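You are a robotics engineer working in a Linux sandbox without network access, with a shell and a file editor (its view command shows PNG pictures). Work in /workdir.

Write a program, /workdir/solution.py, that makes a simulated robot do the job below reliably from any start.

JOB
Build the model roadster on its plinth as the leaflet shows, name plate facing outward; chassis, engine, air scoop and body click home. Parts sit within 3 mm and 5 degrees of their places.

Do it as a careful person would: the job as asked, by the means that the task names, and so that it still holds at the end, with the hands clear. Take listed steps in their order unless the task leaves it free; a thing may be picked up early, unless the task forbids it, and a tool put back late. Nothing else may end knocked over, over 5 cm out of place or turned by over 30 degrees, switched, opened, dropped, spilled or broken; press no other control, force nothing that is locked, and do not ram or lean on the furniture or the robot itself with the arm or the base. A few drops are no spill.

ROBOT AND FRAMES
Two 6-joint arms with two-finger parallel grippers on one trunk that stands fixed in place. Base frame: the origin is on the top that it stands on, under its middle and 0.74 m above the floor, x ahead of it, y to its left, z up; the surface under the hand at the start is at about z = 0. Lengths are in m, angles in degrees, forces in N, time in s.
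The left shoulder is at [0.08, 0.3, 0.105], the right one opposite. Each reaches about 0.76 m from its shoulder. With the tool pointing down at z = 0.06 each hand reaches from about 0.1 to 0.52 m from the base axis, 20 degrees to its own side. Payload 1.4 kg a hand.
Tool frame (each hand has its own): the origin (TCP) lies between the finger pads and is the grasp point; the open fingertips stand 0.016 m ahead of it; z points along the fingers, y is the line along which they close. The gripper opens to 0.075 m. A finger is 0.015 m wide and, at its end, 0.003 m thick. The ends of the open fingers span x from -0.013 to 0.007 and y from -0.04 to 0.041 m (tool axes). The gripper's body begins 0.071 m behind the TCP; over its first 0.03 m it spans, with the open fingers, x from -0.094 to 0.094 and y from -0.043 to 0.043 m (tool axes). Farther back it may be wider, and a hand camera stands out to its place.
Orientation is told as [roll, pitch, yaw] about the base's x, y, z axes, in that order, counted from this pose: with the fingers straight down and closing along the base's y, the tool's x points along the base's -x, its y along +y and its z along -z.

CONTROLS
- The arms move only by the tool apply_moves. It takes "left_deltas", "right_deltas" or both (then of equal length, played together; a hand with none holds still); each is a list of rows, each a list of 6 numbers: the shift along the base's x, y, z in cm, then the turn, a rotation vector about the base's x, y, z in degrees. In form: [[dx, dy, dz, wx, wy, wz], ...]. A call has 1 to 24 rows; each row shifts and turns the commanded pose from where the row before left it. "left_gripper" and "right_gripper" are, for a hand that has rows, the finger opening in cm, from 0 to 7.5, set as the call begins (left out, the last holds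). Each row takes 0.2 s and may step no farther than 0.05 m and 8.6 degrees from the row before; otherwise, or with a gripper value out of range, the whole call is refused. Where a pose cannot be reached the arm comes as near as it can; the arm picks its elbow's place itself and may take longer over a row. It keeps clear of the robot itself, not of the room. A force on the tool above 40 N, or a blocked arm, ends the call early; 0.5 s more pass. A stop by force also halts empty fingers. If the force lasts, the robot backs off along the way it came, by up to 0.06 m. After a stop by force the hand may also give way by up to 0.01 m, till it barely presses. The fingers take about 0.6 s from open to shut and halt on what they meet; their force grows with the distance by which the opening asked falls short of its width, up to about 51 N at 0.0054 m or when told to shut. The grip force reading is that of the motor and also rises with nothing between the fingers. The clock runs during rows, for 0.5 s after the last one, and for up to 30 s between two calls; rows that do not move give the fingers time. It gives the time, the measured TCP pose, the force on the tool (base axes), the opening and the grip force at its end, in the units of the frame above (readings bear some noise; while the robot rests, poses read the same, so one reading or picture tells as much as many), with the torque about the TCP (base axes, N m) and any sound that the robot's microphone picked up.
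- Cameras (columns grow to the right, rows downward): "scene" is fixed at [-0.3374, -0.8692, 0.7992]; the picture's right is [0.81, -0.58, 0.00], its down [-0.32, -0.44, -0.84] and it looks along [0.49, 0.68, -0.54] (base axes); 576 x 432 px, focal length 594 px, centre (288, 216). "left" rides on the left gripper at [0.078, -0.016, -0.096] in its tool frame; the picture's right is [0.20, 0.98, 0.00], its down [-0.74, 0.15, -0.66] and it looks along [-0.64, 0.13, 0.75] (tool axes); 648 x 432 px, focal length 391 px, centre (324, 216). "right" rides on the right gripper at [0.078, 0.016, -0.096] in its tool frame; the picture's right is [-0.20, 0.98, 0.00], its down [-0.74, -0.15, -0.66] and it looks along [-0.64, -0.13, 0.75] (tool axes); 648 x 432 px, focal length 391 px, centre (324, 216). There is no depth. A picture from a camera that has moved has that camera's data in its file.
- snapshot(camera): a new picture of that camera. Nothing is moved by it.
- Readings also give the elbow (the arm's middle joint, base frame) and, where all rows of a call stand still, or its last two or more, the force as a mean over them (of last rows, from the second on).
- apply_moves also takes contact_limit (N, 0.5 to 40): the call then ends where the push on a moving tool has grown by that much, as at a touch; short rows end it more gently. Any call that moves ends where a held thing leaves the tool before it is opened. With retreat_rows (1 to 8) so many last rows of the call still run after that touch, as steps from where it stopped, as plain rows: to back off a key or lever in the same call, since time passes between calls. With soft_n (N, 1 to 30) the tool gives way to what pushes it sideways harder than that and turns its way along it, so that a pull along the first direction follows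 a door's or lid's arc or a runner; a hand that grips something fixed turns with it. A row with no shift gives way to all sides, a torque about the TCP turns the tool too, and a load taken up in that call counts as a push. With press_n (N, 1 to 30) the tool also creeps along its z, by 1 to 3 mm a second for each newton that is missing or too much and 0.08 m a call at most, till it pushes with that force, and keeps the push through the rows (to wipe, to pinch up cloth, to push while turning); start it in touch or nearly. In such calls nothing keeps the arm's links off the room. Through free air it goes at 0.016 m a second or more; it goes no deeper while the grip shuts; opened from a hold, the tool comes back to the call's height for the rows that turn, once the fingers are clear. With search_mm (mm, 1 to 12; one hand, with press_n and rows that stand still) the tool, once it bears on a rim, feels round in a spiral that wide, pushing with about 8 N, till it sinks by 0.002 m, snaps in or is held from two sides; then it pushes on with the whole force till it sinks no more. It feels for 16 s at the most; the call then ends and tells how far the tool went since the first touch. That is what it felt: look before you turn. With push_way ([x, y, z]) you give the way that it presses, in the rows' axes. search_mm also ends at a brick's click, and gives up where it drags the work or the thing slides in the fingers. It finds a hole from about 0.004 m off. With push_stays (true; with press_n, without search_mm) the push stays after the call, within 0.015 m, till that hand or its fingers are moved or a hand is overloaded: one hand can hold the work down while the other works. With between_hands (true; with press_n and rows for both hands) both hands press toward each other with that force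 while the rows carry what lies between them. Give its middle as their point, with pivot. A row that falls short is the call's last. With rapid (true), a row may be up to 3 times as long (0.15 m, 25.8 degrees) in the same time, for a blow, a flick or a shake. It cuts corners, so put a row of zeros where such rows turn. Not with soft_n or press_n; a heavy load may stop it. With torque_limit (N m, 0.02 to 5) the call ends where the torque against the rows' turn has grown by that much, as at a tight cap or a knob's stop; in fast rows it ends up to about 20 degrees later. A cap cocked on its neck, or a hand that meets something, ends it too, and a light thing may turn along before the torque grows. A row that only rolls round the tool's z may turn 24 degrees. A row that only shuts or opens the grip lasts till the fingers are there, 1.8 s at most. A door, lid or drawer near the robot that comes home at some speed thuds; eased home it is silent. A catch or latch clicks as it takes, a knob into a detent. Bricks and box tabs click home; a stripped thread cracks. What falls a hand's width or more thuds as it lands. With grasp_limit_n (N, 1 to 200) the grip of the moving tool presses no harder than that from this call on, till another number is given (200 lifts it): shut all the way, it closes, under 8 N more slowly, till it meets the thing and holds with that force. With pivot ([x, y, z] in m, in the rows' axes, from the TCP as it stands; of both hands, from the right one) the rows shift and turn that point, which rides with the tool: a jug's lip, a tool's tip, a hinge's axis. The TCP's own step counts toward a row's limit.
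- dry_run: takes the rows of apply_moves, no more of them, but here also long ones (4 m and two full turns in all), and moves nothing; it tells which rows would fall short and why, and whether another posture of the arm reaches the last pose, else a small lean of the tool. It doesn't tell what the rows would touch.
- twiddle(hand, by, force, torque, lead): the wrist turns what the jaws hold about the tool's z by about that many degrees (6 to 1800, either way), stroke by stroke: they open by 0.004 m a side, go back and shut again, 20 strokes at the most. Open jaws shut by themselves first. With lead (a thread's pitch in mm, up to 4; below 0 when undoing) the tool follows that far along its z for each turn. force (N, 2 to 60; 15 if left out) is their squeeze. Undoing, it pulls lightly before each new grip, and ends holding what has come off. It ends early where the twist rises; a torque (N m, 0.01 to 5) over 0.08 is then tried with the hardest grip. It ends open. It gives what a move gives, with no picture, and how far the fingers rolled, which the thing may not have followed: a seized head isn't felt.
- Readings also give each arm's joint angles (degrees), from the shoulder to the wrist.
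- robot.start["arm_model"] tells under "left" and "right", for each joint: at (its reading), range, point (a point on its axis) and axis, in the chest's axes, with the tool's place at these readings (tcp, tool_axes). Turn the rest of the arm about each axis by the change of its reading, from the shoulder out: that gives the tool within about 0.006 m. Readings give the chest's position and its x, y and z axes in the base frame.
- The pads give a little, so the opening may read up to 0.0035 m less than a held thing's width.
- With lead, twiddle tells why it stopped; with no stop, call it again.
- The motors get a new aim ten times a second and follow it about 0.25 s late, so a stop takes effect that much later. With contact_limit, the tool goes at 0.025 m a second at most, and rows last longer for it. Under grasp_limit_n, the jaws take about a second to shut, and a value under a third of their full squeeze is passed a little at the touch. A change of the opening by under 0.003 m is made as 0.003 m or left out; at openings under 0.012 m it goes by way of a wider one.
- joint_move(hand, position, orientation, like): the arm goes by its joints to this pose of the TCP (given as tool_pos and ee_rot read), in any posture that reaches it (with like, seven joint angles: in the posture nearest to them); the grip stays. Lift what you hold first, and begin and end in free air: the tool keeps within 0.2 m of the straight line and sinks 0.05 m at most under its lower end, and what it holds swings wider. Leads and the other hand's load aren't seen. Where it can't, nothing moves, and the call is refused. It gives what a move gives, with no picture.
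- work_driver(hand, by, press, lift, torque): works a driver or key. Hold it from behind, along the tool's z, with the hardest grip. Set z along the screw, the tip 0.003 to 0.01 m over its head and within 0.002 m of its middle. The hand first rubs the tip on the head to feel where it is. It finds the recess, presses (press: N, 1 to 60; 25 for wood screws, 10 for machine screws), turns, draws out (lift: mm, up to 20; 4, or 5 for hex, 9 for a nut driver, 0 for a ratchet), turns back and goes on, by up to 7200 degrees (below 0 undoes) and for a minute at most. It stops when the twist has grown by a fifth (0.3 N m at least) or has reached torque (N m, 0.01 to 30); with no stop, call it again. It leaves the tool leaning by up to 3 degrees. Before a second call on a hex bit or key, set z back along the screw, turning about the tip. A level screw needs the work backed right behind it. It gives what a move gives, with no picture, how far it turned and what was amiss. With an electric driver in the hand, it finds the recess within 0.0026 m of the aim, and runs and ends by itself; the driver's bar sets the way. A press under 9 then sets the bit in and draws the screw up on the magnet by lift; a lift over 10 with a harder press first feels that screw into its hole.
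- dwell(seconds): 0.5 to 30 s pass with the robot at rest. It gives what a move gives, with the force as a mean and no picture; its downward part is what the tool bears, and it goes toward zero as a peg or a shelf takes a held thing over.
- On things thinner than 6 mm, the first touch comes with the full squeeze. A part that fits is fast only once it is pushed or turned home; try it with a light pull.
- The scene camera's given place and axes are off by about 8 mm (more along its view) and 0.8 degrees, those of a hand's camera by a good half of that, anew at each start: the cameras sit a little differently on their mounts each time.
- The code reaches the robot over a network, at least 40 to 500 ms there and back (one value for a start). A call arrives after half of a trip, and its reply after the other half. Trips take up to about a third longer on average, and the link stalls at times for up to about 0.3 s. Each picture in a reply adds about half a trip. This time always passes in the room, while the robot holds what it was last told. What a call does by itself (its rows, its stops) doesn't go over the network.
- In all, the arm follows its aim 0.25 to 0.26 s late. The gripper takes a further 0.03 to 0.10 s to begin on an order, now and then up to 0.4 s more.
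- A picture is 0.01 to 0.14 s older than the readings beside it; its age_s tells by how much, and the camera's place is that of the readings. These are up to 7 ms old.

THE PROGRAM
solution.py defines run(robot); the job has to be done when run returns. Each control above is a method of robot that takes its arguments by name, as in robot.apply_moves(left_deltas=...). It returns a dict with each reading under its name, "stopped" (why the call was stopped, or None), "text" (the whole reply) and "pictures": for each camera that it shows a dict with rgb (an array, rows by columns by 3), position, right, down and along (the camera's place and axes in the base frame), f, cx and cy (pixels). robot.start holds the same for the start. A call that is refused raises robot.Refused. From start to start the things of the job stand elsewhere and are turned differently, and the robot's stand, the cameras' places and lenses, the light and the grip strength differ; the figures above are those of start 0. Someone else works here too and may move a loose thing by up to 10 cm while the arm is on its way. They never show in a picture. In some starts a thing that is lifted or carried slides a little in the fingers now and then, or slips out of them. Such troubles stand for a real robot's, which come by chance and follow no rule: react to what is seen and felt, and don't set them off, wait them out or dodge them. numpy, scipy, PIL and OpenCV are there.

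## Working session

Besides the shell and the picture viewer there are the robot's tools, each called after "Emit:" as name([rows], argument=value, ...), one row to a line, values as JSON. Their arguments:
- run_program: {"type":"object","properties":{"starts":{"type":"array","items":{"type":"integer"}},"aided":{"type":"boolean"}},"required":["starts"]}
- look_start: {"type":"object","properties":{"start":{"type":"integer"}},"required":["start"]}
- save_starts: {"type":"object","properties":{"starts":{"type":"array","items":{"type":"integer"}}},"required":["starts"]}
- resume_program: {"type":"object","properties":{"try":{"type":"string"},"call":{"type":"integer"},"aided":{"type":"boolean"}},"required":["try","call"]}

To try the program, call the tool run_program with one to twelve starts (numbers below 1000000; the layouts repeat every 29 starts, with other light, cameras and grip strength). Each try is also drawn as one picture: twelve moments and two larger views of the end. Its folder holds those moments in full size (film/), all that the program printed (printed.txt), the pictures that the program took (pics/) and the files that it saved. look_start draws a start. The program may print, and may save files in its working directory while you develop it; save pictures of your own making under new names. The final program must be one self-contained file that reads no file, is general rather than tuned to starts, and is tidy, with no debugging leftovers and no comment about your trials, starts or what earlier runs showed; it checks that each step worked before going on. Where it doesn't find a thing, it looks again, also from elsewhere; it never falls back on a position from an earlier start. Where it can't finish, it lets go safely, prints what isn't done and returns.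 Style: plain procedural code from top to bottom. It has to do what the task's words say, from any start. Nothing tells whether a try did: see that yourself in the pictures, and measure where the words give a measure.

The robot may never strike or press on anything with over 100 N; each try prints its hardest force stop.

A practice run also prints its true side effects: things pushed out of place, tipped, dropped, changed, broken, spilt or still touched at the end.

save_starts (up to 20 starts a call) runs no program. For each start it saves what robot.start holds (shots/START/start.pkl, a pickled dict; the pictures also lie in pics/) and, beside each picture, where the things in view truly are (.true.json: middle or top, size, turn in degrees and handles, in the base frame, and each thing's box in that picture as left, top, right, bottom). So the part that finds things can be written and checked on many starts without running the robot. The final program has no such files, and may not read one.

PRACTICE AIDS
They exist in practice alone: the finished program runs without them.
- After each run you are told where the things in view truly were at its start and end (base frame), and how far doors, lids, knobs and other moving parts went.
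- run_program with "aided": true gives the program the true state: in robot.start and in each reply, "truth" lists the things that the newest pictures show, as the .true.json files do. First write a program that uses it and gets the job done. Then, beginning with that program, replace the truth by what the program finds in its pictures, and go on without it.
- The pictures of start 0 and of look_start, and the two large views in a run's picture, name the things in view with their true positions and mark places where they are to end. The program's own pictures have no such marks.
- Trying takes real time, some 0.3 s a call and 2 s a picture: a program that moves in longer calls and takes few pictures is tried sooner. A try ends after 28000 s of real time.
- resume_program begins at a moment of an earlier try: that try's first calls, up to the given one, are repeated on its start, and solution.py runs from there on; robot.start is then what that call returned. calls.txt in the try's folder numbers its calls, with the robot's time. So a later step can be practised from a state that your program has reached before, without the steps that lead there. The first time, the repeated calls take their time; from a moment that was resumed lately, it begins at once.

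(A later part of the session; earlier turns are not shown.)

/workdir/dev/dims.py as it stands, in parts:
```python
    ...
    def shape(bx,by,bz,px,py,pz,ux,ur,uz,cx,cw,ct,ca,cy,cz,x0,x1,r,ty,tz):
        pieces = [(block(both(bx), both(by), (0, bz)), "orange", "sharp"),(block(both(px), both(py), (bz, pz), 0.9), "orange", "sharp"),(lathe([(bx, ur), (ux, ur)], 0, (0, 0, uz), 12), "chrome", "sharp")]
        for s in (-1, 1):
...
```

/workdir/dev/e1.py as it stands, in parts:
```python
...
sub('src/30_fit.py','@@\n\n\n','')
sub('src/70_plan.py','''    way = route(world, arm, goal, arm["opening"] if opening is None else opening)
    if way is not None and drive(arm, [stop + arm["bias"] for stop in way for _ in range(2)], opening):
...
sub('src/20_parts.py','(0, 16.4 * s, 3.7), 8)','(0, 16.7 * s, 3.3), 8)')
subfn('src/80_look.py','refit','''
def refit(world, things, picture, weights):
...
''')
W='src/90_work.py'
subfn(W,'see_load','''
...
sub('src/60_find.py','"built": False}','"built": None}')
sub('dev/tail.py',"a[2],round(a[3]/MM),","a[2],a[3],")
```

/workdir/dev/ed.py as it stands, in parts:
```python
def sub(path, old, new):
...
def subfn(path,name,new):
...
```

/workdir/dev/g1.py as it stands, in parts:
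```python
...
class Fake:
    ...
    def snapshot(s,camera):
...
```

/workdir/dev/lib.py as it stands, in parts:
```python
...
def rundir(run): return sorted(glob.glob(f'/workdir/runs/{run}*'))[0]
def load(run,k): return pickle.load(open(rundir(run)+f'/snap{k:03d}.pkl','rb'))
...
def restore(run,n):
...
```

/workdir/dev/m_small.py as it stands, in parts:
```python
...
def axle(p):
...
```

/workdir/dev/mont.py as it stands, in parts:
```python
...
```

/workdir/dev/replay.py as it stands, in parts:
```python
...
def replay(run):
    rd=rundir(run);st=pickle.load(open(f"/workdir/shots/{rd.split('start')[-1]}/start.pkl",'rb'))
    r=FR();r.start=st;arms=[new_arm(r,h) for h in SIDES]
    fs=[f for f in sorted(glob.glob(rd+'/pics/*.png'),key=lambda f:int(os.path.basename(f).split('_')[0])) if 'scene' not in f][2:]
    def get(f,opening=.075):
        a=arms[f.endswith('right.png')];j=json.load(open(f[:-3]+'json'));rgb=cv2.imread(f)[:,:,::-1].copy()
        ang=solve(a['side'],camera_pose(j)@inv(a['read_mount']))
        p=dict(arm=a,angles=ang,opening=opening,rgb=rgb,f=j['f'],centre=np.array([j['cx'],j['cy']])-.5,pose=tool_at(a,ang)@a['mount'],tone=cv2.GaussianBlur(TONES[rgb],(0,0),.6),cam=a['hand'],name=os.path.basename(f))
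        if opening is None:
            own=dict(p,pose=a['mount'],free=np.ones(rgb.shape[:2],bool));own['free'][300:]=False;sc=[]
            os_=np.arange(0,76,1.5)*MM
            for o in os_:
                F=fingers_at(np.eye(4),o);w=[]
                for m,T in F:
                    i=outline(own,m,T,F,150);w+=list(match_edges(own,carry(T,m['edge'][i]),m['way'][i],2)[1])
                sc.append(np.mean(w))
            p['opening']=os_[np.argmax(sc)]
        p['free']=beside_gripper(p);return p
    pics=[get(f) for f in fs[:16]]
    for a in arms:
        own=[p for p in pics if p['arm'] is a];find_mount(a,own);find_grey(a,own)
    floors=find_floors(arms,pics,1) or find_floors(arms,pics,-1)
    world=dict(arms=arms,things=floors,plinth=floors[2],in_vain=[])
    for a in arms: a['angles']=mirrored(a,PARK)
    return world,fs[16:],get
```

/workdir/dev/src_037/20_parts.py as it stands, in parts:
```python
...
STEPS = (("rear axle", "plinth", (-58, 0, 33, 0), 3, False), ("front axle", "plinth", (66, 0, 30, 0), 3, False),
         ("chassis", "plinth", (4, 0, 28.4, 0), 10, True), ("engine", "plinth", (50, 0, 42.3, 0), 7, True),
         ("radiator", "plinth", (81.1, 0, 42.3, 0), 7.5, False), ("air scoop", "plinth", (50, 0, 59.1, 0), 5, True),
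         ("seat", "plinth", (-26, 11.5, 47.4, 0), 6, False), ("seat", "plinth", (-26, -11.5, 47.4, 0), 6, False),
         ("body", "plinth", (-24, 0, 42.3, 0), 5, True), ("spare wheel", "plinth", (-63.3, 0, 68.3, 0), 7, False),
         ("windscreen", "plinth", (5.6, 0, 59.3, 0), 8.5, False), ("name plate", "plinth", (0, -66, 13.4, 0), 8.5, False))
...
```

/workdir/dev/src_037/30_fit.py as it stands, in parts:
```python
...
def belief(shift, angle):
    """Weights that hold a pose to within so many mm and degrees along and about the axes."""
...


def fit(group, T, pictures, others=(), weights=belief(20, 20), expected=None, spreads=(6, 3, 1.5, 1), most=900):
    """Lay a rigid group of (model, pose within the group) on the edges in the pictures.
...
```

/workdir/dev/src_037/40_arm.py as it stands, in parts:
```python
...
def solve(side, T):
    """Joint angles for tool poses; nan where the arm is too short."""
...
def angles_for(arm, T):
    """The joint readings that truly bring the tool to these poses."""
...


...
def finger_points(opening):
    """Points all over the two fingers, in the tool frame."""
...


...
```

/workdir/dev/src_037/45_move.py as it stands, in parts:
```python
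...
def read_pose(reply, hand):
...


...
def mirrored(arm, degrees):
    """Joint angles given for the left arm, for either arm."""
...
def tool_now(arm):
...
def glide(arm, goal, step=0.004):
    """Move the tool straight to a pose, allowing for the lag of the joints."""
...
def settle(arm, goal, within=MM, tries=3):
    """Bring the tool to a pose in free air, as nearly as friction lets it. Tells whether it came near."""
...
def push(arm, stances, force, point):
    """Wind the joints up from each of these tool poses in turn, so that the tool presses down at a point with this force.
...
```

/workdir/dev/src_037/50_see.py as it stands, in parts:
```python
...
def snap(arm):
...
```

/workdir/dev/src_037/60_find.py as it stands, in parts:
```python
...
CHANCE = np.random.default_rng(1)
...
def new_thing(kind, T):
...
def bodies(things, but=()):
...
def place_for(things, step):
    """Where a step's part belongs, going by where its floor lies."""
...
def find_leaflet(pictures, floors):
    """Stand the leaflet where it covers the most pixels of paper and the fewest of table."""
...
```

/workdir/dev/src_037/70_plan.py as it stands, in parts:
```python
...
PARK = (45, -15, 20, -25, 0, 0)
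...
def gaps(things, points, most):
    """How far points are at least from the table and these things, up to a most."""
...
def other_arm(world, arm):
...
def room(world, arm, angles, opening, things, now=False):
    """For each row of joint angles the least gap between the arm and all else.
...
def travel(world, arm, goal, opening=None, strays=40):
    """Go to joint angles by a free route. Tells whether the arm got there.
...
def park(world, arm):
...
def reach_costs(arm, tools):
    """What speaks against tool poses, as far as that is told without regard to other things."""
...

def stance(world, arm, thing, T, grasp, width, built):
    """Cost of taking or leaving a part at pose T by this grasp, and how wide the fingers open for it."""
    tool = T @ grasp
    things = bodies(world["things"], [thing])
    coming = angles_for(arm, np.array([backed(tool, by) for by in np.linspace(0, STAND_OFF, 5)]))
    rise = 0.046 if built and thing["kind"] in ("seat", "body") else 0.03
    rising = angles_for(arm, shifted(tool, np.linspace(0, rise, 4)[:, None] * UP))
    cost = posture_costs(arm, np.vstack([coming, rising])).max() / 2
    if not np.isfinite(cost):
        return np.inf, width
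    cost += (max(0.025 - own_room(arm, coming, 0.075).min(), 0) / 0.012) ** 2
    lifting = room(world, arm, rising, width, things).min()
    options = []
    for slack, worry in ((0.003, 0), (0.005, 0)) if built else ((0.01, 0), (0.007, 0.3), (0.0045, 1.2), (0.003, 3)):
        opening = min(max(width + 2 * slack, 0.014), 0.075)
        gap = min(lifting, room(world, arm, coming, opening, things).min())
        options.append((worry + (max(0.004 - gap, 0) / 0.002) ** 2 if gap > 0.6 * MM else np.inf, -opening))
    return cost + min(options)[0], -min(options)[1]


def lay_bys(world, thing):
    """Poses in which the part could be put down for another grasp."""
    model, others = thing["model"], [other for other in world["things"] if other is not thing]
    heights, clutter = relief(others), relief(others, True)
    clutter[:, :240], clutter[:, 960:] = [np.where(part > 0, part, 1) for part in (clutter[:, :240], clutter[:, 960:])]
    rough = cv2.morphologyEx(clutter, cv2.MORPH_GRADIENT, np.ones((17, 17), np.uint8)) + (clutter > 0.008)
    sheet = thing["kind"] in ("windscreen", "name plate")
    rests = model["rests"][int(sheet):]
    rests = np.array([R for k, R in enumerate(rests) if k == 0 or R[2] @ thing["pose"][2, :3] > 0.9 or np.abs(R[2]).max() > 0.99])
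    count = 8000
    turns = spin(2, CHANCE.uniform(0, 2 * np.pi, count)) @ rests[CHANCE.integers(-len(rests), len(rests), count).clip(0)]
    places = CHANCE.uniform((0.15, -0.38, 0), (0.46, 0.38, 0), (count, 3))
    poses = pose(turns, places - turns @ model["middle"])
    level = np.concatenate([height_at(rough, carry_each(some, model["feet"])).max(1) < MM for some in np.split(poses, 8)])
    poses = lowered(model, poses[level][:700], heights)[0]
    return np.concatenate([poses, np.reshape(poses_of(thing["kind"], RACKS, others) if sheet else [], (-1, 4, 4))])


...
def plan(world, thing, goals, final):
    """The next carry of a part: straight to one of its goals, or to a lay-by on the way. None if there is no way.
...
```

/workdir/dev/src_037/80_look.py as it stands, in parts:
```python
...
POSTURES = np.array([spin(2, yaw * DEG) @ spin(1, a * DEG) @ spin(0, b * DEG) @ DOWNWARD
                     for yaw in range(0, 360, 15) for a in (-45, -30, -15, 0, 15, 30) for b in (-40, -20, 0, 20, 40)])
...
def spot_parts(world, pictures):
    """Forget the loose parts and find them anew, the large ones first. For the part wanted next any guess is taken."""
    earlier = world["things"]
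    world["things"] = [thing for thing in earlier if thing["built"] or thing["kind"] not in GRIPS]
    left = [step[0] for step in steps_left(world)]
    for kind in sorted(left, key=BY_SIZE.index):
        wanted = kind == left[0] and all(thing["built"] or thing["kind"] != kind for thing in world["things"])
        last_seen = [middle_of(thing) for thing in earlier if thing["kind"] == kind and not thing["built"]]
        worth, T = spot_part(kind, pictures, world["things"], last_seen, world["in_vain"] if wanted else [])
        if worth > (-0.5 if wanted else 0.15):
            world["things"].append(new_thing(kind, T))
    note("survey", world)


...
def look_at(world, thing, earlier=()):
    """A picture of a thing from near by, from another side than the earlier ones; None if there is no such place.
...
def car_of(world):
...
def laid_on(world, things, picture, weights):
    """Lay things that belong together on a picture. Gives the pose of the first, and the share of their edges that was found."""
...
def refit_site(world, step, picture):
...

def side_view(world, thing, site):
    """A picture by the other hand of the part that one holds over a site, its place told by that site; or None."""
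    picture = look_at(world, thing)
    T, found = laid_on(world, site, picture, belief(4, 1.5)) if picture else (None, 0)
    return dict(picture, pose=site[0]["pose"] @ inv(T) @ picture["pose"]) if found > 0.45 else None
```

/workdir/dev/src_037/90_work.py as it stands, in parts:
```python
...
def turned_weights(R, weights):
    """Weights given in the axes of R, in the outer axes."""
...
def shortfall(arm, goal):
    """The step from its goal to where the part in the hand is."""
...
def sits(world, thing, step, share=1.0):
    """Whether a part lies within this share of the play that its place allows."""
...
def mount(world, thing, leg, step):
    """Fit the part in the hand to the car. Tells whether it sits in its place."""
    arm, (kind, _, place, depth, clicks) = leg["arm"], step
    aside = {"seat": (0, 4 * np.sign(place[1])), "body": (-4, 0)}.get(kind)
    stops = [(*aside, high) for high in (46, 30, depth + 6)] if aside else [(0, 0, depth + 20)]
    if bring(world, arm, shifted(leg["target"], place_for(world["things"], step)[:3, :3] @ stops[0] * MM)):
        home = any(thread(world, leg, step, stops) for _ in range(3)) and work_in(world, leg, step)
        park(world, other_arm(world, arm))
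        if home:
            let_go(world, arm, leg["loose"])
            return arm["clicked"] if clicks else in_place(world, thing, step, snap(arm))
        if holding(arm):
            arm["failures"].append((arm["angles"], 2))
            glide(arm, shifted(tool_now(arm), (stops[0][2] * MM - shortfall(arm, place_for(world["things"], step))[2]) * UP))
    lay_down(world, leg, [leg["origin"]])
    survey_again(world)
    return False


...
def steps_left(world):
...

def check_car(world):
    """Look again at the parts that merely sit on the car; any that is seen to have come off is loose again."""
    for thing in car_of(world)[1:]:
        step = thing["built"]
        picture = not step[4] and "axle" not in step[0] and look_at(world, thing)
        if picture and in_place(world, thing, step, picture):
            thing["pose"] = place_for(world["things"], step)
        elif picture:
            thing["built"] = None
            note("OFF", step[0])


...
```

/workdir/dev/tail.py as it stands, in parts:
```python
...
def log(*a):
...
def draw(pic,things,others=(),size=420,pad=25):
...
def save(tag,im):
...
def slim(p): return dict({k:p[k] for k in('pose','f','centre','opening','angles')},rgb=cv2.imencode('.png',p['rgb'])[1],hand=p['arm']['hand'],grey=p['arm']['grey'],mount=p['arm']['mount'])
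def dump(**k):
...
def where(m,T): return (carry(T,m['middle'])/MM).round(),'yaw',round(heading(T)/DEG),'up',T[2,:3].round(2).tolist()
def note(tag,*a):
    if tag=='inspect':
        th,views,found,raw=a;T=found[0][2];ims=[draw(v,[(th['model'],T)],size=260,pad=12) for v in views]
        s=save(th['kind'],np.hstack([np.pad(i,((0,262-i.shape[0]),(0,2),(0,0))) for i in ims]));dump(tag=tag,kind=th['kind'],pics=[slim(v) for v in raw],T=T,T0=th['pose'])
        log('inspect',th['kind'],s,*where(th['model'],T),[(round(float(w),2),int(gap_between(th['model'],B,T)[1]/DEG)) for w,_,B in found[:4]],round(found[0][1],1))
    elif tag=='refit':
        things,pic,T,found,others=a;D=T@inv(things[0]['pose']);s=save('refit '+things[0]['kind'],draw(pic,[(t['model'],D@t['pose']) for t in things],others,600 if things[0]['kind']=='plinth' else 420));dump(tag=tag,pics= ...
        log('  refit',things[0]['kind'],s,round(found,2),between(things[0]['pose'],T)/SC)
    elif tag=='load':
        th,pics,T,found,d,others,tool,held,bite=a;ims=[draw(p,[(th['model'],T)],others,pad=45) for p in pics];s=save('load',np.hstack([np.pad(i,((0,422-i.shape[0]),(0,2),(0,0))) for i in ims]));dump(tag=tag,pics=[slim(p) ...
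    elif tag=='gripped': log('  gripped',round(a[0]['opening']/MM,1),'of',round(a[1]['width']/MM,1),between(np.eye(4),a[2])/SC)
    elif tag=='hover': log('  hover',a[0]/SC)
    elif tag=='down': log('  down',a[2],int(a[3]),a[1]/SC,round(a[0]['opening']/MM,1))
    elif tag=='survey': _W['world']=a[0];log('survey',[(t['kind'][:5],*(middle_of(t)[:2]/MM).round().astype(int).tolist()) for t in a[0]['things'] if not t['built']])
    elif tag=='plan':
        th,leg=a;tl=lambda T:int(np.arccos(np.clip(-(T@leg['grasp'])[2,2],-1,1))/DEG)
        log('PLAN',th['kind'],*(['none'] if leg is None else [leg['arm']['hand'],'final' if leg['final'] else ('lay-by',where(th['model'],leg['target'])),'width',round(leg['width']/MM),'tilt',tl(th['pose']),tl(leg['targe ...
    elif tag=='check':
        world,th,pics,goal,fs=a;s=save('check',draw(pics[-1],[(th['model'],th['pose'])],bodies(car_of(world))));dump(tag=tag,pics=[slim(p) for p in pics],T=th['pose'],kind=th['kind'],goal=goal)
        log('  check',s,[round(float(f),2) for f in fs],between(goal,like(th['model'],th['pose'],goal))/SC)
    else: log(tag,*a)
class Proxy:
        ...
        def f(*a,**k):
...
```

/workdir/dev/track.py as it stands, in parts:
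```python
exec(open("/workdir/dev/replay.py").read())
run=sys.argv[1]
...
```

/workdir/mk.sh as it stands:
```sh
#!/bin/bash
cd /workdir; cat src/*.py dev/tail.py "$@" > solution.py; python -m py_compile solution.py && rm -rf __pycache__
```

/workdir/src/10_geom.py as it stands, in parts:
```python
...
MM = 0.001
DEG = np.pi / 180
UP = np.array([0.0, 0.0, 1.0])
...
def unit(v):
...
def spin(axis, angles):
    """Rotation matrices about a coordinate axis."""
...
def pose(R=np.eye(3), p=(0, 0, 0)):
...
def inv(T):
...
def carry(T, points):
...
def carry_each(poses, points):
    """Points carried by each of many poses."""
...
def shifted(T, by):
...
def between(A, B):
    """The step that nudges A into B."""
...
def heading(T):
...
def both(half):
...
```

```bash
cd /workdir/dev; cat ed.py; cat > /tmp/e.py <<'E'
from ed import *
subfn('src/80_look.py','side_view','''def side_view(world, thing, site, earlier=()):
    """A picture of a part at or over a site, by a hand that does not hold it, its place told by that site; or None."""
    picture = look_at(world, thing, earlier)
    T, found = laid_on(world, site, picture, belief(4, 1.5)) if picture else (None, 0)
    return dict(picture, pose=site[0]["pose"] @ inv(T) @ picture["pose"]) if found > 0.45 else None
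''')
sub('src/90_work.py','''def check_car(world):
    """Look again at the parts that merely sit on the car; any that is seen to have come off is loose again."""
    for thing in car_of(world)[1:]:
''','''def slip_of(world, axle):
    """How far an axle on the plinth has slid along itself, going by pictures from three sides."""
    rest, pictures = [thing for thing in car_of(world) if "axle" not in thing["kind"]], []
    for _ in range(5):
        if len(pictures) < 3 and (picture := side_view(world, axle, rest, pictures)):
            pictures.append(picture)
    home = place_for(world["things"], axle["built"])
    weights = turned_weights(home[:3, :3], belief((0.3, 5, 0.3), 0.3))
    fits = [fit([(axle["model"], np.eye(4))], home @ pose(p=(0, y * MM, 0)), pictures, bodies(rest), weights, None, (2, 1), 300)
            for y in range(-6, 7, 2)]
    T, found, _ = max(fits, key=lambda option: option[1])
    axle["pose"] = T if found > 0.45 else axle["pose"]
    note("slip", axle, pictures, bodies(rest), [(round(f[1], 2), round((inv(home) @ f[0])[1, 3] / MM, 1)) for f in fits])
    return (inv(home) @ axle["pose"])[1, 3]


def wheel_push(world, axle, slip):
    """The arm and the tool poses with which shut fingers come down beside an axle's outer wheel and push it back; or None."""
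    home, (radius, face, _), tip = place_for(world["things"], axle["built"]), axle["model"]["half"], (0, 0, 0.016)
    out = np.sign(slip) * home[:3, 1]
    fingers = carry_each(pose(POSTURES, radius / 3 * UP), finger_points(0) - tip)
    beside = np.linalg.norm(np.cross(fingers, out), axis=-1) < radius + 0.002
    flank = np.where(beside, -fingers @ out, 0).max(1)
    ends = pose(POSTURES, home[:3, 3] + radius / 3 * UP + (face + flank[:, None]) * out - POSTURES @ tip)
    paths = np.array([shifted(ends, (abs(slip) + 0.008) * away * out + high * UP) for away, high in ((1, 0.03), (1, 0), (0, 0))])
    costs = np.array([reach_costs(arm, paths).max(0) + flank / (2 * MM) for arm in world["arms"]])
    for a, k in zip(*np.unravel_index(np.argsort(costs, None)[:100], costs.shape)):
        arm, path = world["arms"][a], paths[:, k]
        if np.isfinite(costs[a, k]) and room(world, arm, angles_for(arm, path), 0, bodies(world["things"], [axle])).min() > 0.007:
            return arm, path
    return None


def centre_axle(world, axle):
    """Push an axle that has slid along itself back to the middle, looking again after each push."""
    for pushes in range(6):
        slip = slip_of(world, axle)
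        way = abs(slip) > 1.6 * MM and pushes < 5 and wheel_push(world, axle, slip)
        if not way:
            return
        arm, path = way
        path = inv(world["plinth"]["pose"]) @ path
        over = angles_for(arm, world["plinth"]["pose"] @ path[0])
        if park(world, other_arm(world, arm)) and travel(world, arm, over, 0) and refit_site(world, axle["built"], snap(arm)):
            above, beside, end = world["plinth"]["pose"] @ path
            if settle(arm, beside):
                glide(arm, end, 0.002)
                note("pushed", arm["hand"], round(slip / MM, 1), np.round(end[:3, 2], 2), between(end, tool_now(arm)) / MM)
            glide(arm, beside)
            glide(arm, above)
        arm["failures"].append((over, 1))


def check_car(world):
    """Centre the axles and look again at the parts that merely sit on the car; any that has come off is loose again."""
    for thing in car_of(world)[1:]:
        if "axle" in thing["kind"]:
            centre_axle(world, thing)
    for thing in car_of(world)[1:]:
''')
sub('src/90_work.py','''shortfall(arm, place_for(world["things"], step))[2]) * UP))
    lay_down''','''shortfall(arm, place_for(world["things"], step))[2]) * UP))
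            for _ in range(3):
                glide(arm, shifted(tool_now(arm), 0.02 * UP), 0.01)
    lay_down''')
sub('src/90_work.py','''    left = [step[0] for step in steps_left(world)]
    print(''','''    done = [thing["built"] for thing in car_of(world)[1:] if sits(world, thing, thing["built"], 1.2)]
    left = [step[0] for step in STEPS if step not in done]
    print(''')
sub('src/70_plan.py','''    things = bodies(world["things"], [thing])
    coming''','''    things = bodies(world["things"], [thing])
    axles = bodies([other for other in world["things"] if other["built"] and "axle" in other["kind"]])
    things += [(model, at @ pose(p=(0, by, 0))) for model, at in axles for by in both(0.005)]  # a brushed wheel would slide
    coming''')
sub('dev/tail.py','''    elif tag=='gripped':''','''    elif tag=='slip':
        th,pics,others,fs=a
        if pics:
            ims=[draw(p,[(th['model'],th['pose'])],others) for p in pics];s=save('slip',np.hstack([np.pad(i,((0,422-i.shape[0]),(0,2),(0,0))) for i in ims]));dump(tag=tag,pics=[slim(p) for p in pics],kind=th['kind'])
        log('SLIP',th['kind'],s if pics else '',len(pics),[round(float(abs(unit(p['pose'][:3,3]-th['pose'][:3,3])@th['pose'][:3,1])),2) for p in pics],[(float(a),float(b)) for a,b in sorted(fs)[::-1][:3]])
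    elif tag=='gripped':''')
E
cp -r ../src src_037b; PYTHONPATH=. python /tmp/e.py; sed -n '/^def build/,/^def hidden_by/p' ../src/10_geom.py | grep -n '"half"\|"spot"\|middle'; sed -n 9,16p ../src/60_find.py; ls ../runs | grep -E '^03[0-6]' | tr '\n' ' '
```

```text
def sub(path, old, new):
    path='/workdir/'+path; s=open(path).read(); assert s.count(old)==1,(path,old,s.count(old)); open(path,'w').write(s.replace(old,new))
def subfn(path,name,new):
    import re
    path='/workdir/'+path; s=open(path).read(); i=s.index('def '+name+'('); m=re.search(r'\n\n\n(?=\S)|\n\n(?=[A-Z])|\Z',s[i:])
    j=i+m.start(); open(path,'w').write(s[:i]+new.strip('\n')+(s[j:] if s[j:] else '\n'))
43:    middle = (corners.min(0) + corners.max(0)) / 2
47:                 corners=corners[ConvexHull(corners).vertices], middle=middle, half=np.ptp(corners, axis=0) / 2,
48:                 radius=np.linalg.norm(corners - middle, axis=1).max())
def new_thing(kind, T):
    return {"kind": kind, "model": KIT[kind], "pose": T, "built": None}


def bodies(things, but=()):
    return [(thing["model"], thing["pose"]) for thing in things if not any(thing is other for other in but)]


031_start116 031_start117 031_start118 031_start121 031_start126 031_start128 031_start130 031_start133 031_start134 031_start138 031_start140 031_start141 032_start119 032_start122 032_start123 032_start124 032_start125 032_start127 032_start129 032_start145 032_start150 032_start163 032_start167 032_start170 036_start124 
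```

```bash
cd /workdir/dev; cat > /tmp/t3.py <<'E'
exec(open("/workdir/dev/lib.py").read())
import time
def travel(world,arm,goal,opening=None,strays=40):
    arm['angles']=goal;return True
def park(world,arm): arm['angles']=mirrored(arm,PARK);return True
def snap(arm): return dict(pose=tool_now(arm)@arm['mount'],arm=arm)
runs=[os.path.basename(r) for r in sorted(glob.glob('/workdir/runs/03[12]_*'))][int(sys.argv[1])::2]
for run in runs:
    ns=sorted(int(os.path.basename(f)[:3]) for f in glob.glob(rundir(run)+'/o/*.pkl'))
    d,w,_=restore(run,ns[-1])
    for n in ns:
        if all('mount' in a for a in w['arms']): break
        for p in pickle.load(open(rundir(run)+f'/o/{n:03d}.pkl','rb'))['pics']: w['arms'][p['hand']=='right']['mount']=p['mount']
    for a in w['arms']:
        if 'mount' not in a: print('no mount')
    out=[]
    for ax in [t for t in w['things'] if 'axle' in t['kind']]:
        pics=[]
        for _ in range(3):
            p=look_at(w,ax,pics)
            if p: pics.append(p)
        out.append(f"{ax['kind'][:1]} "+str([round(float(abs(unit(p['pose'][:3,3]-ax['pose'][:3,3])@ax['pose'][:3,1])),2) for p in pics]))
        for a in w['arms']: park(w,a)
        for s in (-.004,.004):
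            t=time.time();r=wheel_push(w,ax,s)
            if r is None: out.append('NONE');continue
            arm,path=r;Lc=inv(ax['pose'])@path[2];Lp=inv(place_for(w['things'],ax['built']))@path[2];tip=carry(Lp,(0,0,.016))/MM
            out.append(f"{arm['hand'][0]} z{Lp[:3,2].round(1)} tip{abs(tip[1])-ax['model']['half'][1]/MM:.1f}")
    print(run[4:],(w['plinth']['pose'][:2,3]/MM).round(),round(heading(w['plinth']['pose'])/DEG),' | '.join(out),flush=True)
E
(python /tmp/t3.py 0 > /tmp/0.txt 2>&1 & python /tmp/t3.py 1 > /tmp/1.txt 2>&1; wait); cat /tmp/0.txt /tmp/1.txt
```

```text
start116 [257.  14.] -115 r [0.13, 0.04, 0.04] | l z[ 0.   0.3 -0.9] tip3.1 | l z[-0.  0. -1.] tip4.6 | f [0.05, 0.14, 0.7] | r z[ 0.   0.3 -0.9] tip3.0 | l z[ 0.3 -0.  -1. ] tip3.7
start118 [250.  87.] 25 r [0.56, 0.15, 0.06] | r z[-0.   0.3 -0.9] tip3.0 | l z[ 0.  -0.3 -0.9] tip3.1 | f [0.67, 0.4, 0.05] | l z[ 0.  0. -1.] tip3.8 | l z[ 0.  -0.3 -0.9] tip3.1
start126 [291.  71.] 3 r [0.51, 0.04, 0.13] | r z[ 0.   0.3 -0.9] tip2.9 | l z[-0.  -0.3 -0.9] tip2.9 | f [0.37, 0.75, 0.6] | r z[ 0.   0.3 -0.9] tip2.9 | l z[-0.  -0.3 -0.9] tip2.9
start130 [351. 111.] -175 r [0.45, 0.52, 0.14] | l z[ 0.   0.3 -0.9] tip3.0 | r z[-0.3 -0.3 -0.9] tip3.1 | f [0.24, 0.52, 0.75] | l z[ 0.   0.3 -0.9] tip3.0 | r z[-0.  -0.3 -0.9] tip3.1
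start134 [357.  80.] -163 r [0.32, 0.03, 0.07] | l z[ 0.   0.3 -0.9] tip2.9 | r z[-0.3 -0.3 -0.9] tip2.8 | f [0.37, 0.61, 0.31] | l z[ 0.   0.3 -0.9] tip2.9 | r z[-0.  -0.3 -0.9] tip2.8
start140 [288.  24.] -91 r [0.07, 0.09, 0.09] | r z[-0.   0.3 -0.9] tip2.7 | l z[ 0.  0. -1.] tip5.2 | f [0.32, 0.02, 0.42] | r z[-0.   0.3 -0.9] tip2.7 | r z[-0.5 -0.3 -0.8] tip2.7
start119 [389. -70.] -94 r [0.01, 0.04, 0.16] | l z[-0.   0.3 -0.9] tip3.0 | l z[ 0.5 -0.1 -0.9] tip4.6 | f [0.64, 0.15, 0.3] | r z[-0.   0.3 -0.9] tip3.0 | r z[-0.3 -0.  -1. ] tip3.8
start123 [310.  66.] 148 r [0.0, 0.52, 0.55] | l z[-0.3  0.3 -0.9] tip2.8 | r z[ 0.  -0.3 -0.9] tip2.8 | f [0.16, 0.17, 0.76] | l z[-0.   0.3 -0.9] tip2.8 | r z[ 0.  -0.3 -0.9] tip2.8
start125 [357.  -5.] 166 r [0.18, 0.51, 0.97] | l z[-0.2  0.3 -0.9] tip2.8 | r z[-0.  -0.3 -0.9] tip2.7 | f [0.36, 0.51, 0.45] | l z[ 0.   0.3 -0.9] tip2.8 | r z[-0.  -0.3 -0.9] tip2.7
start129 [345.  38.] -171 r [0.41, 0.03, 0.09] | l z[-0.   0.3 -0.9] tip3.2 | r z[-0.  -0.3 -0.9] tip3.4 | f [0.64, 0.76, 0.17] | l z[-0.   0.3 -0.9] tip3.2 | r z[ 0.  -0.3 -0.9] tip3.1
start150 [288.  80.] -88 r [0.08, 0.05, 0.53] | l z[ 0.   0.3 -0.9] tip2.8 | l z[-0.  0. -1.] tip4.9 | f [0.35, 0.05, 0.36] | l z[ 0.   0.3 -0.9] tip2.8 | l z[ 0.3 -0.  -1. ] tip4.2
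start167 [370.  78.] -99 r [0.03, 0.04, 0.46] | l z[ 0.   0.3 -0.9] tip3.1 | l z[ 0.2 -0.  -1. ] tip4.3 | f [0.25, 0.03, 0.76] | r z[ 0.   0.3 -0.9] tip3.1 | l z[ 0.2 -0.  -1. ] tip3.8
start117 [234. 109.] -88 r [0.08, 0.07, 0.53] | l z[-0.2  0.4 -0.9] tip2.8 | l z[ 0.2 -0.3 -0.9] tip2.8 | f [0.19, 0.04, 0.76] | l z[ 0.   0.4 -0.9] tip2.8 | l z[ 0.  0. -1.] tip4.3
start121 [292.  76.] -87 r [0.12, 0.06, 0.54] | l z[ 0.   0.3 -0.9] tip2.9 | l z[-0.  0. -1.] tip4.8 | f [0.36, 0.06, 0.34] | l z[ 0.   0.3 -0.9] tip2.9 | l z[ 0.3 -0.  -1. ] tip4.0
start128 [306.  23.] 175 r [0.24, 0.54, 0.04] | l z[-0.   0.4 -0.9] tip3.1 | r z[ 0.  -0.3 -0.9] tip3.1 | f [0.65, 0.67, 0.25] | l z[-0.   0.4 -0.9] tip3.1 | r z[ 0.  -0.3 -0.9] tip3.1
start133 [226.  94.] 170 r [0.45, 0.59, 0.03] | l z[ 0.   0.3 -0.9] tip3.1 | r z[-0.  -0.3 -0.9] tip3.1 | f [0.4, 0.3, 0.81] | l z[ 0.   0.3 -0.9] tip3.1 | r z[ 0.  0. -1.] tip3.9
start138 [369.  79.] -97 r [0.01, 0.03, 0.47] | l z[-0.   0.3 -0.9] tip3.2 | l z[ 0.3 -0.  -1. ] tip4.2 | f [0.26, 0.18, 0.46] | l z[-0.   0.3 -0.9] tip3.2 | l z[ 0.3 -0.  -1. ] tip3.8
start141 [340. -24.] 13 r [0.04, 0.51, 0.6] | r z[-0.   0.3 -0.9] tip2.8 | l z[ 0.  -0.3 -0.9] tip2.8 | f [0.47, 0.24, 0.84] | r z[-0.   0.3 -0.9] tip2.8 | l z[ 0.  -0.3 -0.9] tip2.8
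start122 [365.  67.] 15 r [0.49, 0.5, 0.1] | r z[-0.   0.3 -0.9] tip2.7 | l z[-0.  -0.3 -0.9] tip2.7 | f [0.35, 0.74, 0.79] | r z[ 0.2  0.3 -0.9] tip2.7 | l z[-0.  -0.3 -0.9] tip2.7
start124 [392.  71.] -177 r [0.46, 0.02, 0.97] | l z[ 0.   0.3 -0.9] tip2.9 | r z[-0.3 -0.3 -0.9] tip2.9 | f [0.38, 0.58, 0.39] | l z[ 0.   0.3 -0.9] tip2.9 | r z[-0.  -0.3 -0.9] tip2.9
start127 [267. 102.] -173 r [0.06, 0.53, 0.05] | l z[ 0.   0.3 -0.9] tip3.2 | r z[ 0.  -0.3 -0.9] tip3.2 | f [0.64, 0.53, 0.35] | l z[ 0.   0.3 -0.9] tip3.2 | r z[ 0.  -0.3 -0.9] tip3.2
start145 [188.  19.] -115 r [0.13, 0.05, 0.28] | l z[ 0.   0.3 -0.9] tip3.0 | l z[-0.  0. -1.] tip4.6 | f [0.05, 0.05, 0.47] | r z[-0.3  0.  -1. ] tip3.6 | r z[-0.  -0.3 -0.9] tip3.1
start163 [358.  79.] -164 r [0.34, 0.02, 0.02] | l z[-0.   0.3 -0.9] tip2.8 | r z[-0.3 -0.3 -0.9] tip2.7 | f [0.66, 0.61, 0.28] | l z[-0.   0.3 -0.9] tip2.8 | r z[-0.  -0.3 -0.9] tip2.7
start170 [340. -25.] 13 r [0.04, 0.51, 0.61] | r z[-0.   0.3 -0.9] tip2.9 | l z[ 0.  -0.3 -0.9] tip2.8 | f [0.37, 0.77, 0.6] | r z[-0.   0.3 -0.9] tip2.9 | l z[ 0.  -0.3 -0.9] tip2.8
```

```bash
cd /workdir/dev; cat > mkworld.py <<'E'
exec(open("/workdir/dev/replay.py").read())
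run=sys.argv[1]
w,fs,get=replay(run)
pics=[get(f) for f in sorted(glob.glob(rundir(run)+'/pics/*.png'),key=lambda f:int(os.path.basename(f).split('_')[0])) if 'scene' not in f][2:18]
w['things'].append(find_leaflet(pics,w['things']))
if len(sys.argv)>2:
    x,y,a=map(float,sys.argv[2:5]);w['plinth']['pose']=pose(spin(2,a*DEG),(x*MM,y*MM,0))
pickle.dump(dict(arms=[{k:v for k,v in a.items() if k!='robot'} for a in w['arms']],things=[(t['kind'],t['pose']) for t in w['things']]),open('/workdir/dev/world.pkl','wb'))
E
cat > tail_axle.py <<'E'
def _run(robot):
    d=pickle.load(open('/workdir/dev/world.pkl','rb'));arms=d['arms'];r=robot.dwell(seconds=.5)
    for a in arms:
        a['robot']=robot;a['angles']=a['aim']=solve(a['side'],read_pose(r,a['hand']));a['opening']=r[a['hand']+'_opening']
    things=[new_thing(k,T) for k,T in d['things']]
    things+=[dict(new_thing(s[0],place_for(things,s)),built=s) for s in STEPS]
    world=dict(arms=arms,things=things,plinth=things[2],in_vain=[]);_W['world']=world
    def tr():
        for a in arms: park(world,a)
        t={x['name']:x for x in robot.snapshot(camera='scene').get('truth') or []}
        if 'model plinth' not in t: return
        P=t['model plinth'];R=spin(2,P['yaw']*DEG)
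        log('TRUTH',P['centre'],P['yaw'],{k:((np.subtract(t[k]['centre'],P['centre'])@R)/MM-(0,7.5,0)).round(1) for k in ('thin-tyred axle','fat-tyred axle','model chassis') if k in t})
    axles=[t for t in things if 'axle' in t['kind']]
    tr()
    for ax in axles: centre_axle(world,ax)
    tr()
    for ys in ((2.5,-5),(-2.5,3)):
        for ax,y in zip(axles,ys):
            arm,path=wheel_push(world,ax,-y*MM);path=shifted(path,np.array([0,0,y*MM])[:,None]*ax['pose'][:3,1])
            park(world,other_arm(world,arm));travel(world,arm,angles_for(arm,path[0]),0);settle(arm,path[1]);glide(arm,path[2],.002);glide(arm,path[1]);glide(arm,path[0])
        log('displaced',ys);tr()
        for ax in axles: centre_axle(world,ax)
        tr()
E
python mkworld.py 037_start131; cd ..; ./mk.sh dev/tail_axle.py; tail -2 runs/037_start131/calls.txt
```

```text
723 1525.3 s snapshot
724 1531.3 s apply_moves
```

Emit:
resume_program(try="037_start131", call=724, aided=true)

```text
start 131: the program ran to its end; ended at 2116 s after 220 calls; force stops 0; side effects: none; picture: runs/039_start131/film.png
truly, at the start (base frame, m): model plinth middle [0.32, 0.064, 0.019], turned 166.0 degrees; thin-tyred axle middle [0.376, 0.415, 0.022], turned -12.0 degrees; fat-tyred axle middle [0.402, 0.294, 0.025], turned -12.0 degrees; model radiator middle [0.491, 0.324, 0.015], turned 169.0 degrees; bucket seat middle [0.316, -0.25, 0.022], turned -72.0 degrees; spare wheel middle [0.398, -0.255, 0.015], turned -83.0 degrees; model windscreen middle [0.457, -0.127, 0.02], turned -173.0 degrees; name plate middle [0.469, -0.231, 0.019], turned -83.0 degrees; model chassis middle [0.293, 0.398, 0.019], turned 93.0 degrees; model engine middle [0.485, 0.392, 0.016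], turned -52.0 degrees; air scoop middle [0.437, 0.336, 0.014], turned -99.0 degrees; roadster body middle [0.314, -0.132, 0.023], turned -87.0 degrees; chassis parts board middle [0.357, 0.353, 0.005], turned -102.0 degrees; coach parts board middle [0.386, -0.191, 0.008], turned -83.0 degrees; roadster leaflet middle [0.62, 0.07, 0.133], turned -90.0 degrees; flannel middle [0.326, 0.6, 0.016], its own corners [[0.442, 0.65, 0.001], [0.378, 0.567, 0.001], [0.248, 0.531, 0.001], [0.252, 0.681, 0.001]], 33% lying open
truly, at the end (base frame, m): model plinth middle [0.32, 0.064, 0.019], turned 166.0 degrees; thin-tyred axle middle [0.255, 0.073, 0.03], turned 166.0 degrees; fat-tyred axle middle [0.374, 0.042, 0.033], turned 166.0 degrees; model radiator middle [0.239, 0.077, 0.057], turned 165.0 degrees; bucket seat middle [0.344, 0.038, 0.063], turned 166.0 degrees; bucket seat middle [0.349, 0.061, 0.063], turned 165.0 degrees; spare wheel middle [0.379, 0.042, 0.073], turned 178.0 degrees; model windscreen middle [0.313, 0.058, 0.073], turned 166.0 degrees; name plate middle [0.334, 0.121, 0.027], turned 166.0 degrees; model chassis middle [0.314, 0.058, 0.041], turned 166.0 degrees; model engine middle [0.268, 0.069, 0.053], turned 165.0 degrees; air scoop middle [0.27, 0.069, 0.067], turned 165.0 degrees; roadster body middle [0.347, 0.049, 0.059], turned 166.0 degrees; flannel middle [0.326, 0.6, 0.016], its own corners [[0.442, 0.65, 0.001], [0.378, 0.567, 0.001], [0.248, 0.531, 0.001], [0.252, 0.681, 0.001]], 33% lying open; chassis parts board middle [0.357, 0.353, 0.005], turned -102.0 degrees; orange t-shirt middle [0.115, -0.666, 0.026], its own corners (two of the hem, then the upper outer ends) [[0.026, -0.619, 0.002], [0.143, -0.737, 0.002], [0.162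, -0.715, 0.016], [0.093, -0.592, 0.001]], the middle of its top edge [0.223, -0.73, 0.008], 20% lying open
```

```bash
cd /workdir; cat runs/039_start131/log.txt | cut -c1-220; cat dev/show.py
```

```text
[2 3s] TRUTH [0.32, 0.064, 0.019] 166.0 {'thin-tyred axle': array([66. ,  4.8, 11. ]), 'fat-tyred axle': array([-57.5,  -0.2,  14. ]), 'model chassis': array([ 4.4, -0.2, 22. ])}
[4 5s]   refit plinth #1 0.68 [ 0.2 -0.5  0.6 -0.   0.4  0.3]
[7 7s]   refit plinth #2 0.63 [-1.3 -0.5 -0.2 -0.6 -0.  -0.2]
[11 9s]   refit plinth #3 0.68 [ 1.   1.5 -0.2  0.3  0.3  0.2]
[11 10s] SLIP rear axle #4 3 [0.33, 0.57, 0.08] [(0.7099999785423279, -0.3), (0.699999988079071, -0.3), (0.4699999988079071, 1.0)]
[13 11s]   refit plinth #5 0.7 [-0.5  0.5  0.5 -0.   0.1 -0.2]
[17 13s]   refit plinth #6 0.65 [ 0.2 -0.7  0.   0.3 -0.2 -0.4]
[21 16s]   refit plinth #7 0.68 [ 0.6  1.  -0.6  0.5 -0.3  0.2]
[21 16s] SLIP front axle #8 3 [0.06, 0.38, 0.75] [(0.699999988079071, 4.9), (0.699999988079071, 4.8), (0.4099999964237213, -2.0)]
[24 18s]   refit plinth #9 0.65 [ 0.3  0.1  0.4  0.1  0.  -0.3]
[28 18s] pushed right 4.8 [ 0.1  0.3 -0.9] [-0.5 -0.  -1.  -2.9  6.2  1.6]
[33 20s]   refit plinth #10 0.68 [-0.3 -0.3  0.2 -0.2  0.3 -0.1]
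[37 22s]   refit plinth #11 0.69 [ 0.9  0.5 -1.   0.6 -0.3  0.5]
[41 24s]   refit plinth #12 0.66 [ 0.3 -1.3 -0.2  0.1 -0.2 -0.2]
[41 25s] SLIP front axle #13 3 [0.22, 0.67, 0.41] [(0.699999988079071, -0.4), (0.699999988079071, -0.4), (0.4399999976158142, -3.3)]
[44 25s] TRUTH [0.32, 0.064, 0.019] 166.0 {'thin-tyred axle': array([65.2, -0.5, 11. ]), 'fat-tyred axle': array([-57.5,  -0.2,  14. ]), 'model chassis': array([ 4.4, -0.2, 22. ])}
[58 26s] displaced (2.5, -5)
[61 27s] TRUTH [0.32, 0.064, 0.019] 166.0 {'thin-tyred axle': array([65.7, -6.6, 11. ]), 'fat-tyred axle': array([-58.2,   2.7,  14. ]), 'model chassis': array([ 4.4, -0.2, 22. ])}
[63 28s]   refit plinth #14 0.7 [-0.6 -0.4  0.4 -0.1  0.1  0.5]
[66 30s]   refit plinth #15 0.64 [-2.  -0.1 -0.1 -0.4 -0.   0.1]
[69 32s]   refit plinth #16 0.65 [ 0.3 -0.7 -0.5 -0.1  0.3  0.1]
[69 33s] SLIP rear axle #17 3 [0.48, 0.55, 0.0] [(0.7099999785423279, 2.4), (0.7099999785423279, 2.4), (0.4300000071525574, 0.5)]
[71 35s]   refit plinth #18 0.67 [-0.8  0.3  0.5 -0.1  0.5  0.6]
[74 35s] pushed right 2.4 [ 0.1  0.3 -0.9] [-1.6  1.4 -0.   0.2  4.6  4. ]
[79 36s]   refit plinth #19 0.66 [ 1.8 -1.2 -0.6  0.  -0.3 -0.6]
[81 38s]   refit plinth #20 0.67 [ 0.6 -0.2 -0.8 -0.2 -0.9 -0.5]
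[84 40s]   refit plinth #21 0.65 [ 0.3  0.4 -0.7  0.2 -0.7 -0.2]
[84 41s] SLIP rear axle #22 3 [0.03, 0.51, 0.18] [(0.7200000286102295, -2.0), (0.7200000286102295, -2.0), (0.7099999785423279, -2.0)]
[86 42s]   refit plinth #23 0.69 [ 0.8 -0.7 -0.1  0.  -0.3 -0.4]
[90 42s] pushed left -2.0 [-0.1 -0.3 -0.9] [-0.7  0.1 -0.1 -0.5  0.6  0.3]
[95 44s]   refit plinth #24 0.67 [ 0.4  1.6 -0.2  0.2  0.1  0.2]
[99 45s]   refit plinth #25 0.65 [-1.7  0.7 -1.   0.1 -0.5 -0.2]
[101 46s]   refit plinth #26 0.63 [-1.8 -0.8 -1.3 -1.2 -0.1 -0.2]
[101 47s] SLIP rear axle #27 3 [0.07, 0.5, 0.56] [(0.6600000262260437, 0.8), (0.6499999761581421, 0.8), (0.4300000071525574, -1.6)]
[103 48s]   refit plinth #28 0.65 [-0.5 -0.3 -0.9  0.3 -0.4 -0.2]
[107 50s]   refit plinth #29 0.69 [-0.4  0.7 -0.9  0.1 -0.2 -0.1]
[109 52s]   refit plinth #30 0.66 [-0.3  0.5 -0.4  0.  -0.2 -0.1]
[109 52s] SLIP front axle #31 3 [0.4, 0.32, 0.44] [(0.7200000286102295, -6.0), (0.5600000023841858, -5.5), (0.41999998688697815, -2.3)]
[111 54s]   refit plinth #32 0.66 [ 0.1  0.8 -0.4  0.2 -0.2  0.1]
[113 54s] pushed left -6.0 [-0.1 -0.3 -0.9] [-1.   1.3  0.   0.2  5.  -2.9]
[118 55s]   refit plinth #33 0.7 [-0.1  0.2 -0.4 -0.1  0.1 -0.1]
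[122 57s]   refit plinth #34 0.65 [-1.1 -0.5 -0.5  0.3 -0.1 -0.3]
[127 59s]   refit plinth #35 0.67 [-0.  -0.1 -0.4  0.2 -0.  -0. ]
[127 59s] SLIP front axle #36 3 [0.12, 0.37, 0.44] [(0.699999988079071, -0.2), (0.6800000071525574, -0.3), (0.4300000071525574, 1.8)]
[130 60s] TRUTH [0.32, 0.064, 0.019] 166.0 {'thin-tyred axle': array([66.2, -0.3, 11. ]), 'fat-tyred axle': array([-57.7,   0.8,  14. ]), 'model chassis': array([ 4.4, -0.2, 22. ])}
[142 60s] displaced (-2.5, 3)
[144 61s] TRUTH [0.32, 0.064, 0.019] 166.0 {'thin-tyred axle': array([66.5,  2.9, 11. ]), 'fat-tyred axle': array([-58. ,  -2.4,  14. ]), 'model chassis': array([ 4.4, -0.2, 22. ])}
[146 62s]   refit plinth #37 0.66 [-0.3  0.5 -0.3  0.2  0.2  0.2]
[150 64s]   refit plinth #38 0.65 [-1.4 -0.1 -0.3 -0.1 -0.4 -0.3]
[152 66s]   refit plinth #39 0.63 [-1.6 -0.8 -0.4 -0.6 -0.1 -0.2]
[152 66s] SLIP rear axle #40 3 [0.04, 0.53, 0.58] [(0.7099999785423279, -2.4), (0.7099999785423279, -2.4), (0.46000000834465027, -0.4)]
[156 68s]   refit plinth #41 0.7 [ 0.5  0.4 -0.3  0.  -0.   0. ]
[158 68s] pushed left -2.4 [ 0.1 -0.4 -0.9] [ 0.7  0.6 -0.4  1.9 -0.4  1.6]
[163 70s]   refit plinth #42 0.67 [-0.7 -0.2  0.4 -0.   0.3 -0. ]
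[167 72s]   refit plinth #43 0.64 [-2.1 -0.6 -0.2 -0.  -0.3 -0.3]
[169 74s]   refit plinth #44 0.63 [-2.6 -1.8 -0.4 -1.3  0.2 -0.2]
[169 75s] SLIP rear axle #45 3 [0.08, 0.5, 0.56] [(0.6700000166893005, -1.6), (0.6700000166893005, -1.6), (0.44999998807907104, -3.1)]
[173 77s]   refit plinth #46 0.69 [ 0.  -0.8  0.   0.  -0.1  0.1]
[177 77s] pushed left -1.6 [ 0.  -0.3 -0.9] [ 0.1 -0.9 -0.6  1.5 -1.9 -5.1]
[182 79s]   refit plinth #47 0.67 [-0.5  0.6  0.  -0.   0.4 -0.1]
[186 82s]   refit plinth #48 0.65 [-2.3  0.5 -0.1 -0.2 -0.3 -0.3]
[188 85s]   refit plinth #49 0.63 [-2.5 -1.1 -0.4 -1.2  0.2 -0.4]
[188 85s] SLIP rear axle #50 3 [0.07, 0.49, 0.55] [(0.6800000071525574, 1.2), (0.6800000071525574, 1.2), (0.4399999976158142, -1.3)]
[190 87s]   refit plinth #51 0.65 [-1.7 -0.1 -0.5  0.3  0.  -0.5]
[194 90s]   refit plinth #52 0.68 [-1.1  0.  -0.4 -0.2 -0.1 -0.4]
[197 92s]   refit plinth #53 0.67 [-1.1  1.1 -0.4  0.2  0.1 -0.1]
[197 93s] SLIP front axle #54 3 [0.37, 0.21, 0.75] [(0.7200000286102295, 2.8), (0.7200000286102295, 2.7), (0.44999998807907104, 5.8)]
[201 96s]   refit plinth #55 0.63 [-2.2  0.1 -0.2  0.2  0.2 -0.3]
[205 96s] pushed right 2.7 [ 0.1  0.3 -0.9] [-0.  -0.3 -0.3 -0.9  0.4  1.9]
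[210 98s]   refit plinth #56 0.68 [ 0.   0.2  0.4 -0.1 -0.1  0.1]
[214 101s]   refit plinth #57 0.69 [ 0.9 -0.3 -0.1 -0.3 -0.1 -0.1]
[216 104s]   refit plinth #58 0.64 [ 0.5 -0.2  0.5 -0.4 -0.   0.1]
[216 104s] SLIP front axle #59 3 [0.51, 0.34, 0.5] [(0.6899999976158142, -0.4), (0.6899999976158142, -0.4), (0.44999998807907104, 1.2)]
[219 105s] TRUTH [0.32, 0.064, 0.019] 166.0 {'thin-tyred axle': array([65.2, -0.5, 11. ]), 'fat-tyred axle': array([-57.7,   0.8,  14. ]), 'model chassis': array([ 4.4, -0.2, 22. ])}
[219 105s] END 52
import sys,glob,cv2,numpy as np
# show.py run cols size n...   overlay pictures of a run
r,cols,size=sys.argv[1],int(sys.argv[2]),int(sys.argv[3]);d=sorted(glob.glob(f'/workdir/runs/{r}'))[0]
ims=[cv2.imread(f'{d}/o/{int(n):03d}.jpg') for n in sys.argv[4:]]
ims=[cv2.resize(i,None,fx=size/i.shape[0],fy=size/i.shape[0],interpolation=cv2.INTER_AREA) for i in ims]
rows=[[]]
for i in ims:
    if sum(j.shape[1] for j in rows[-1])+i.shape[1]>cols and rows[-1]: rows.append([])
    rows[-1].append(i)
rows=[np.hstack(r) for r in rows];w=max(r.shape[1] for r in rows)
cv2.imwrite('/tmp/a.png',np.vstack([np.pad(r,((0,2),(0,w-r.shape[1]),(0,0))) for r in rows]))
```

```bash
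cd /workdir/dev; cat > /tmp/t4.py <<'E'
exec(open("/workdir/dev/lib.py").read())
import time
new_stance=stance
src=open('/workdir/dev/src_037b/70_plan.py').read();i=src.index('def stance(');exec(src[i:src.index('def lay_bys')]);old_stance=stance
runs=[os.path.basename(r) for r in sorted(glob.glob('/workdir/runs/03[12]_*'))][int(sys.argv[1])::2]
for run in runs:
    seen={};mounts={}
    for f in sorted(glob.glob(rundir(run)+'/o/*.pkl')):
        d=pickle.load(open(f,'rb'))
        for p in d['pics']: mounts[p['hand']]=p['mount']
        if d['tag']=='inspect' and d['kind'] in ('name plate','chassis','body','engine','radiator'): seen.setdefault(d['kind'],int(os.path.basename(f)[:3]))
    out=[]
    for kind,n in seen.items():
        res=[]
        for stance in (old_stance,new_stance):
            d,w,_=restore(run,n);CHANCE=np.random.default_rng(1)
            for a in w['arms']: a['mount']=mounts[a['hand']]
            th=[t for t in w['things'] if t['kind']==kind][0];th['pose']=d['T'];step=[s for s in STEPS if s[0]==kind][0]
            leg=plan(w,th,place_for(w['things'],step)@th['model']['alike'],True)
            if leg is None: res.append('NONE');continue
            tool=leg['target']@leg['grasp'];ax=bodies([t for t in w['things'] if 'axle' in t['kind']])
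            g=gaps(ax,carry(tool,finger_points(leg['loose'])),.02).min()/MM
            res.append(f"{leg['arm']['hand'][0]}{'F' if leg['final'] else 'L'} w{leg['width']/MM:.0f} t{np.degrees(np.arccos(-tool[2,2].clip(-1,1))):.0f} g{g:.0f}")
        if res[0]!=res[1] or kind=='name plate': out.append(kind+': '+' -> '.join(res))
    print(run[4:],' | '.join(out),flush=True)
E
(timeout 560 python /tmp/t4.py 0 > /tmp/0.txt 2>&1 & timeout 560 python /tmp/t4.py 1 > /tmp/1.txt 2>&1; wait); cat /tmp/0.txt /tmp/1.txt
```

```text
start116 name plate: rF w4 t0 g16 -> rF w4 t0 g16
start118 name plate: rF w4 t0 g20 -> rF w4 t0 g20
start126 name plate: rF w4 t1 g20 -> rF w4 t1 g20
start130 name plate: rF w4 t45 g20 -> rF w4 t45 g20
start134 name plate: rF w4 t30 g20 -> rF w4 t30 g20
start140 name plate: rF w4 t0 g16 -> rF w4 t0 g16
start119 name plate: rF w4 t0 g16 -> rF w4 t0 g16
start123 name plate: rL w4 t0 g18 -> rL w4 t0 g18
start125 name plate: rF w4 t15 g15 -> rF w4 t15 g15
start129 name plate: rF w4 t23 g20 -> rF w4 t23 g20
start150 name plate: rF w4 t8 g20 -> rF w4 t8 g20
start167 name plate: rF w4 t15 g20 -> rF w4 t15 g20
start117 name plate: rF w4 t7 g20 -> rF w4 t7 g20
start121 name plate: rF w4 t8 g20 -> rF w4 t8 g20
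start128 name plate: rF w4 t15 g20 -> rF w4 t15 g20
start133 name plate: rL w4 t0 g17 -> rL w4 t0 g17
start138 name plate: rF w4 t15 g20 -> rF w4 t15 g20
start141 name plate: rF w4 t0 g20 -> rF w4 t0 g20
start122 name plate: rF w4 t7 g20 -> rF w4 t7 g20
start124 name plate: rF w4 t38 g20 -> rF w4 t38 g20
start127 name plate: rF w4 t30 g20 -> rF w4 t30 g20
start145 name plate: rF w4 t1 g16 -> rF w4 t1 g16
start163 name plate: rF w4 t30 g20 -> rF w4 t30 g20
start170 name plate: rF w4 t0 g20 -> rF w4 t0 g20
```

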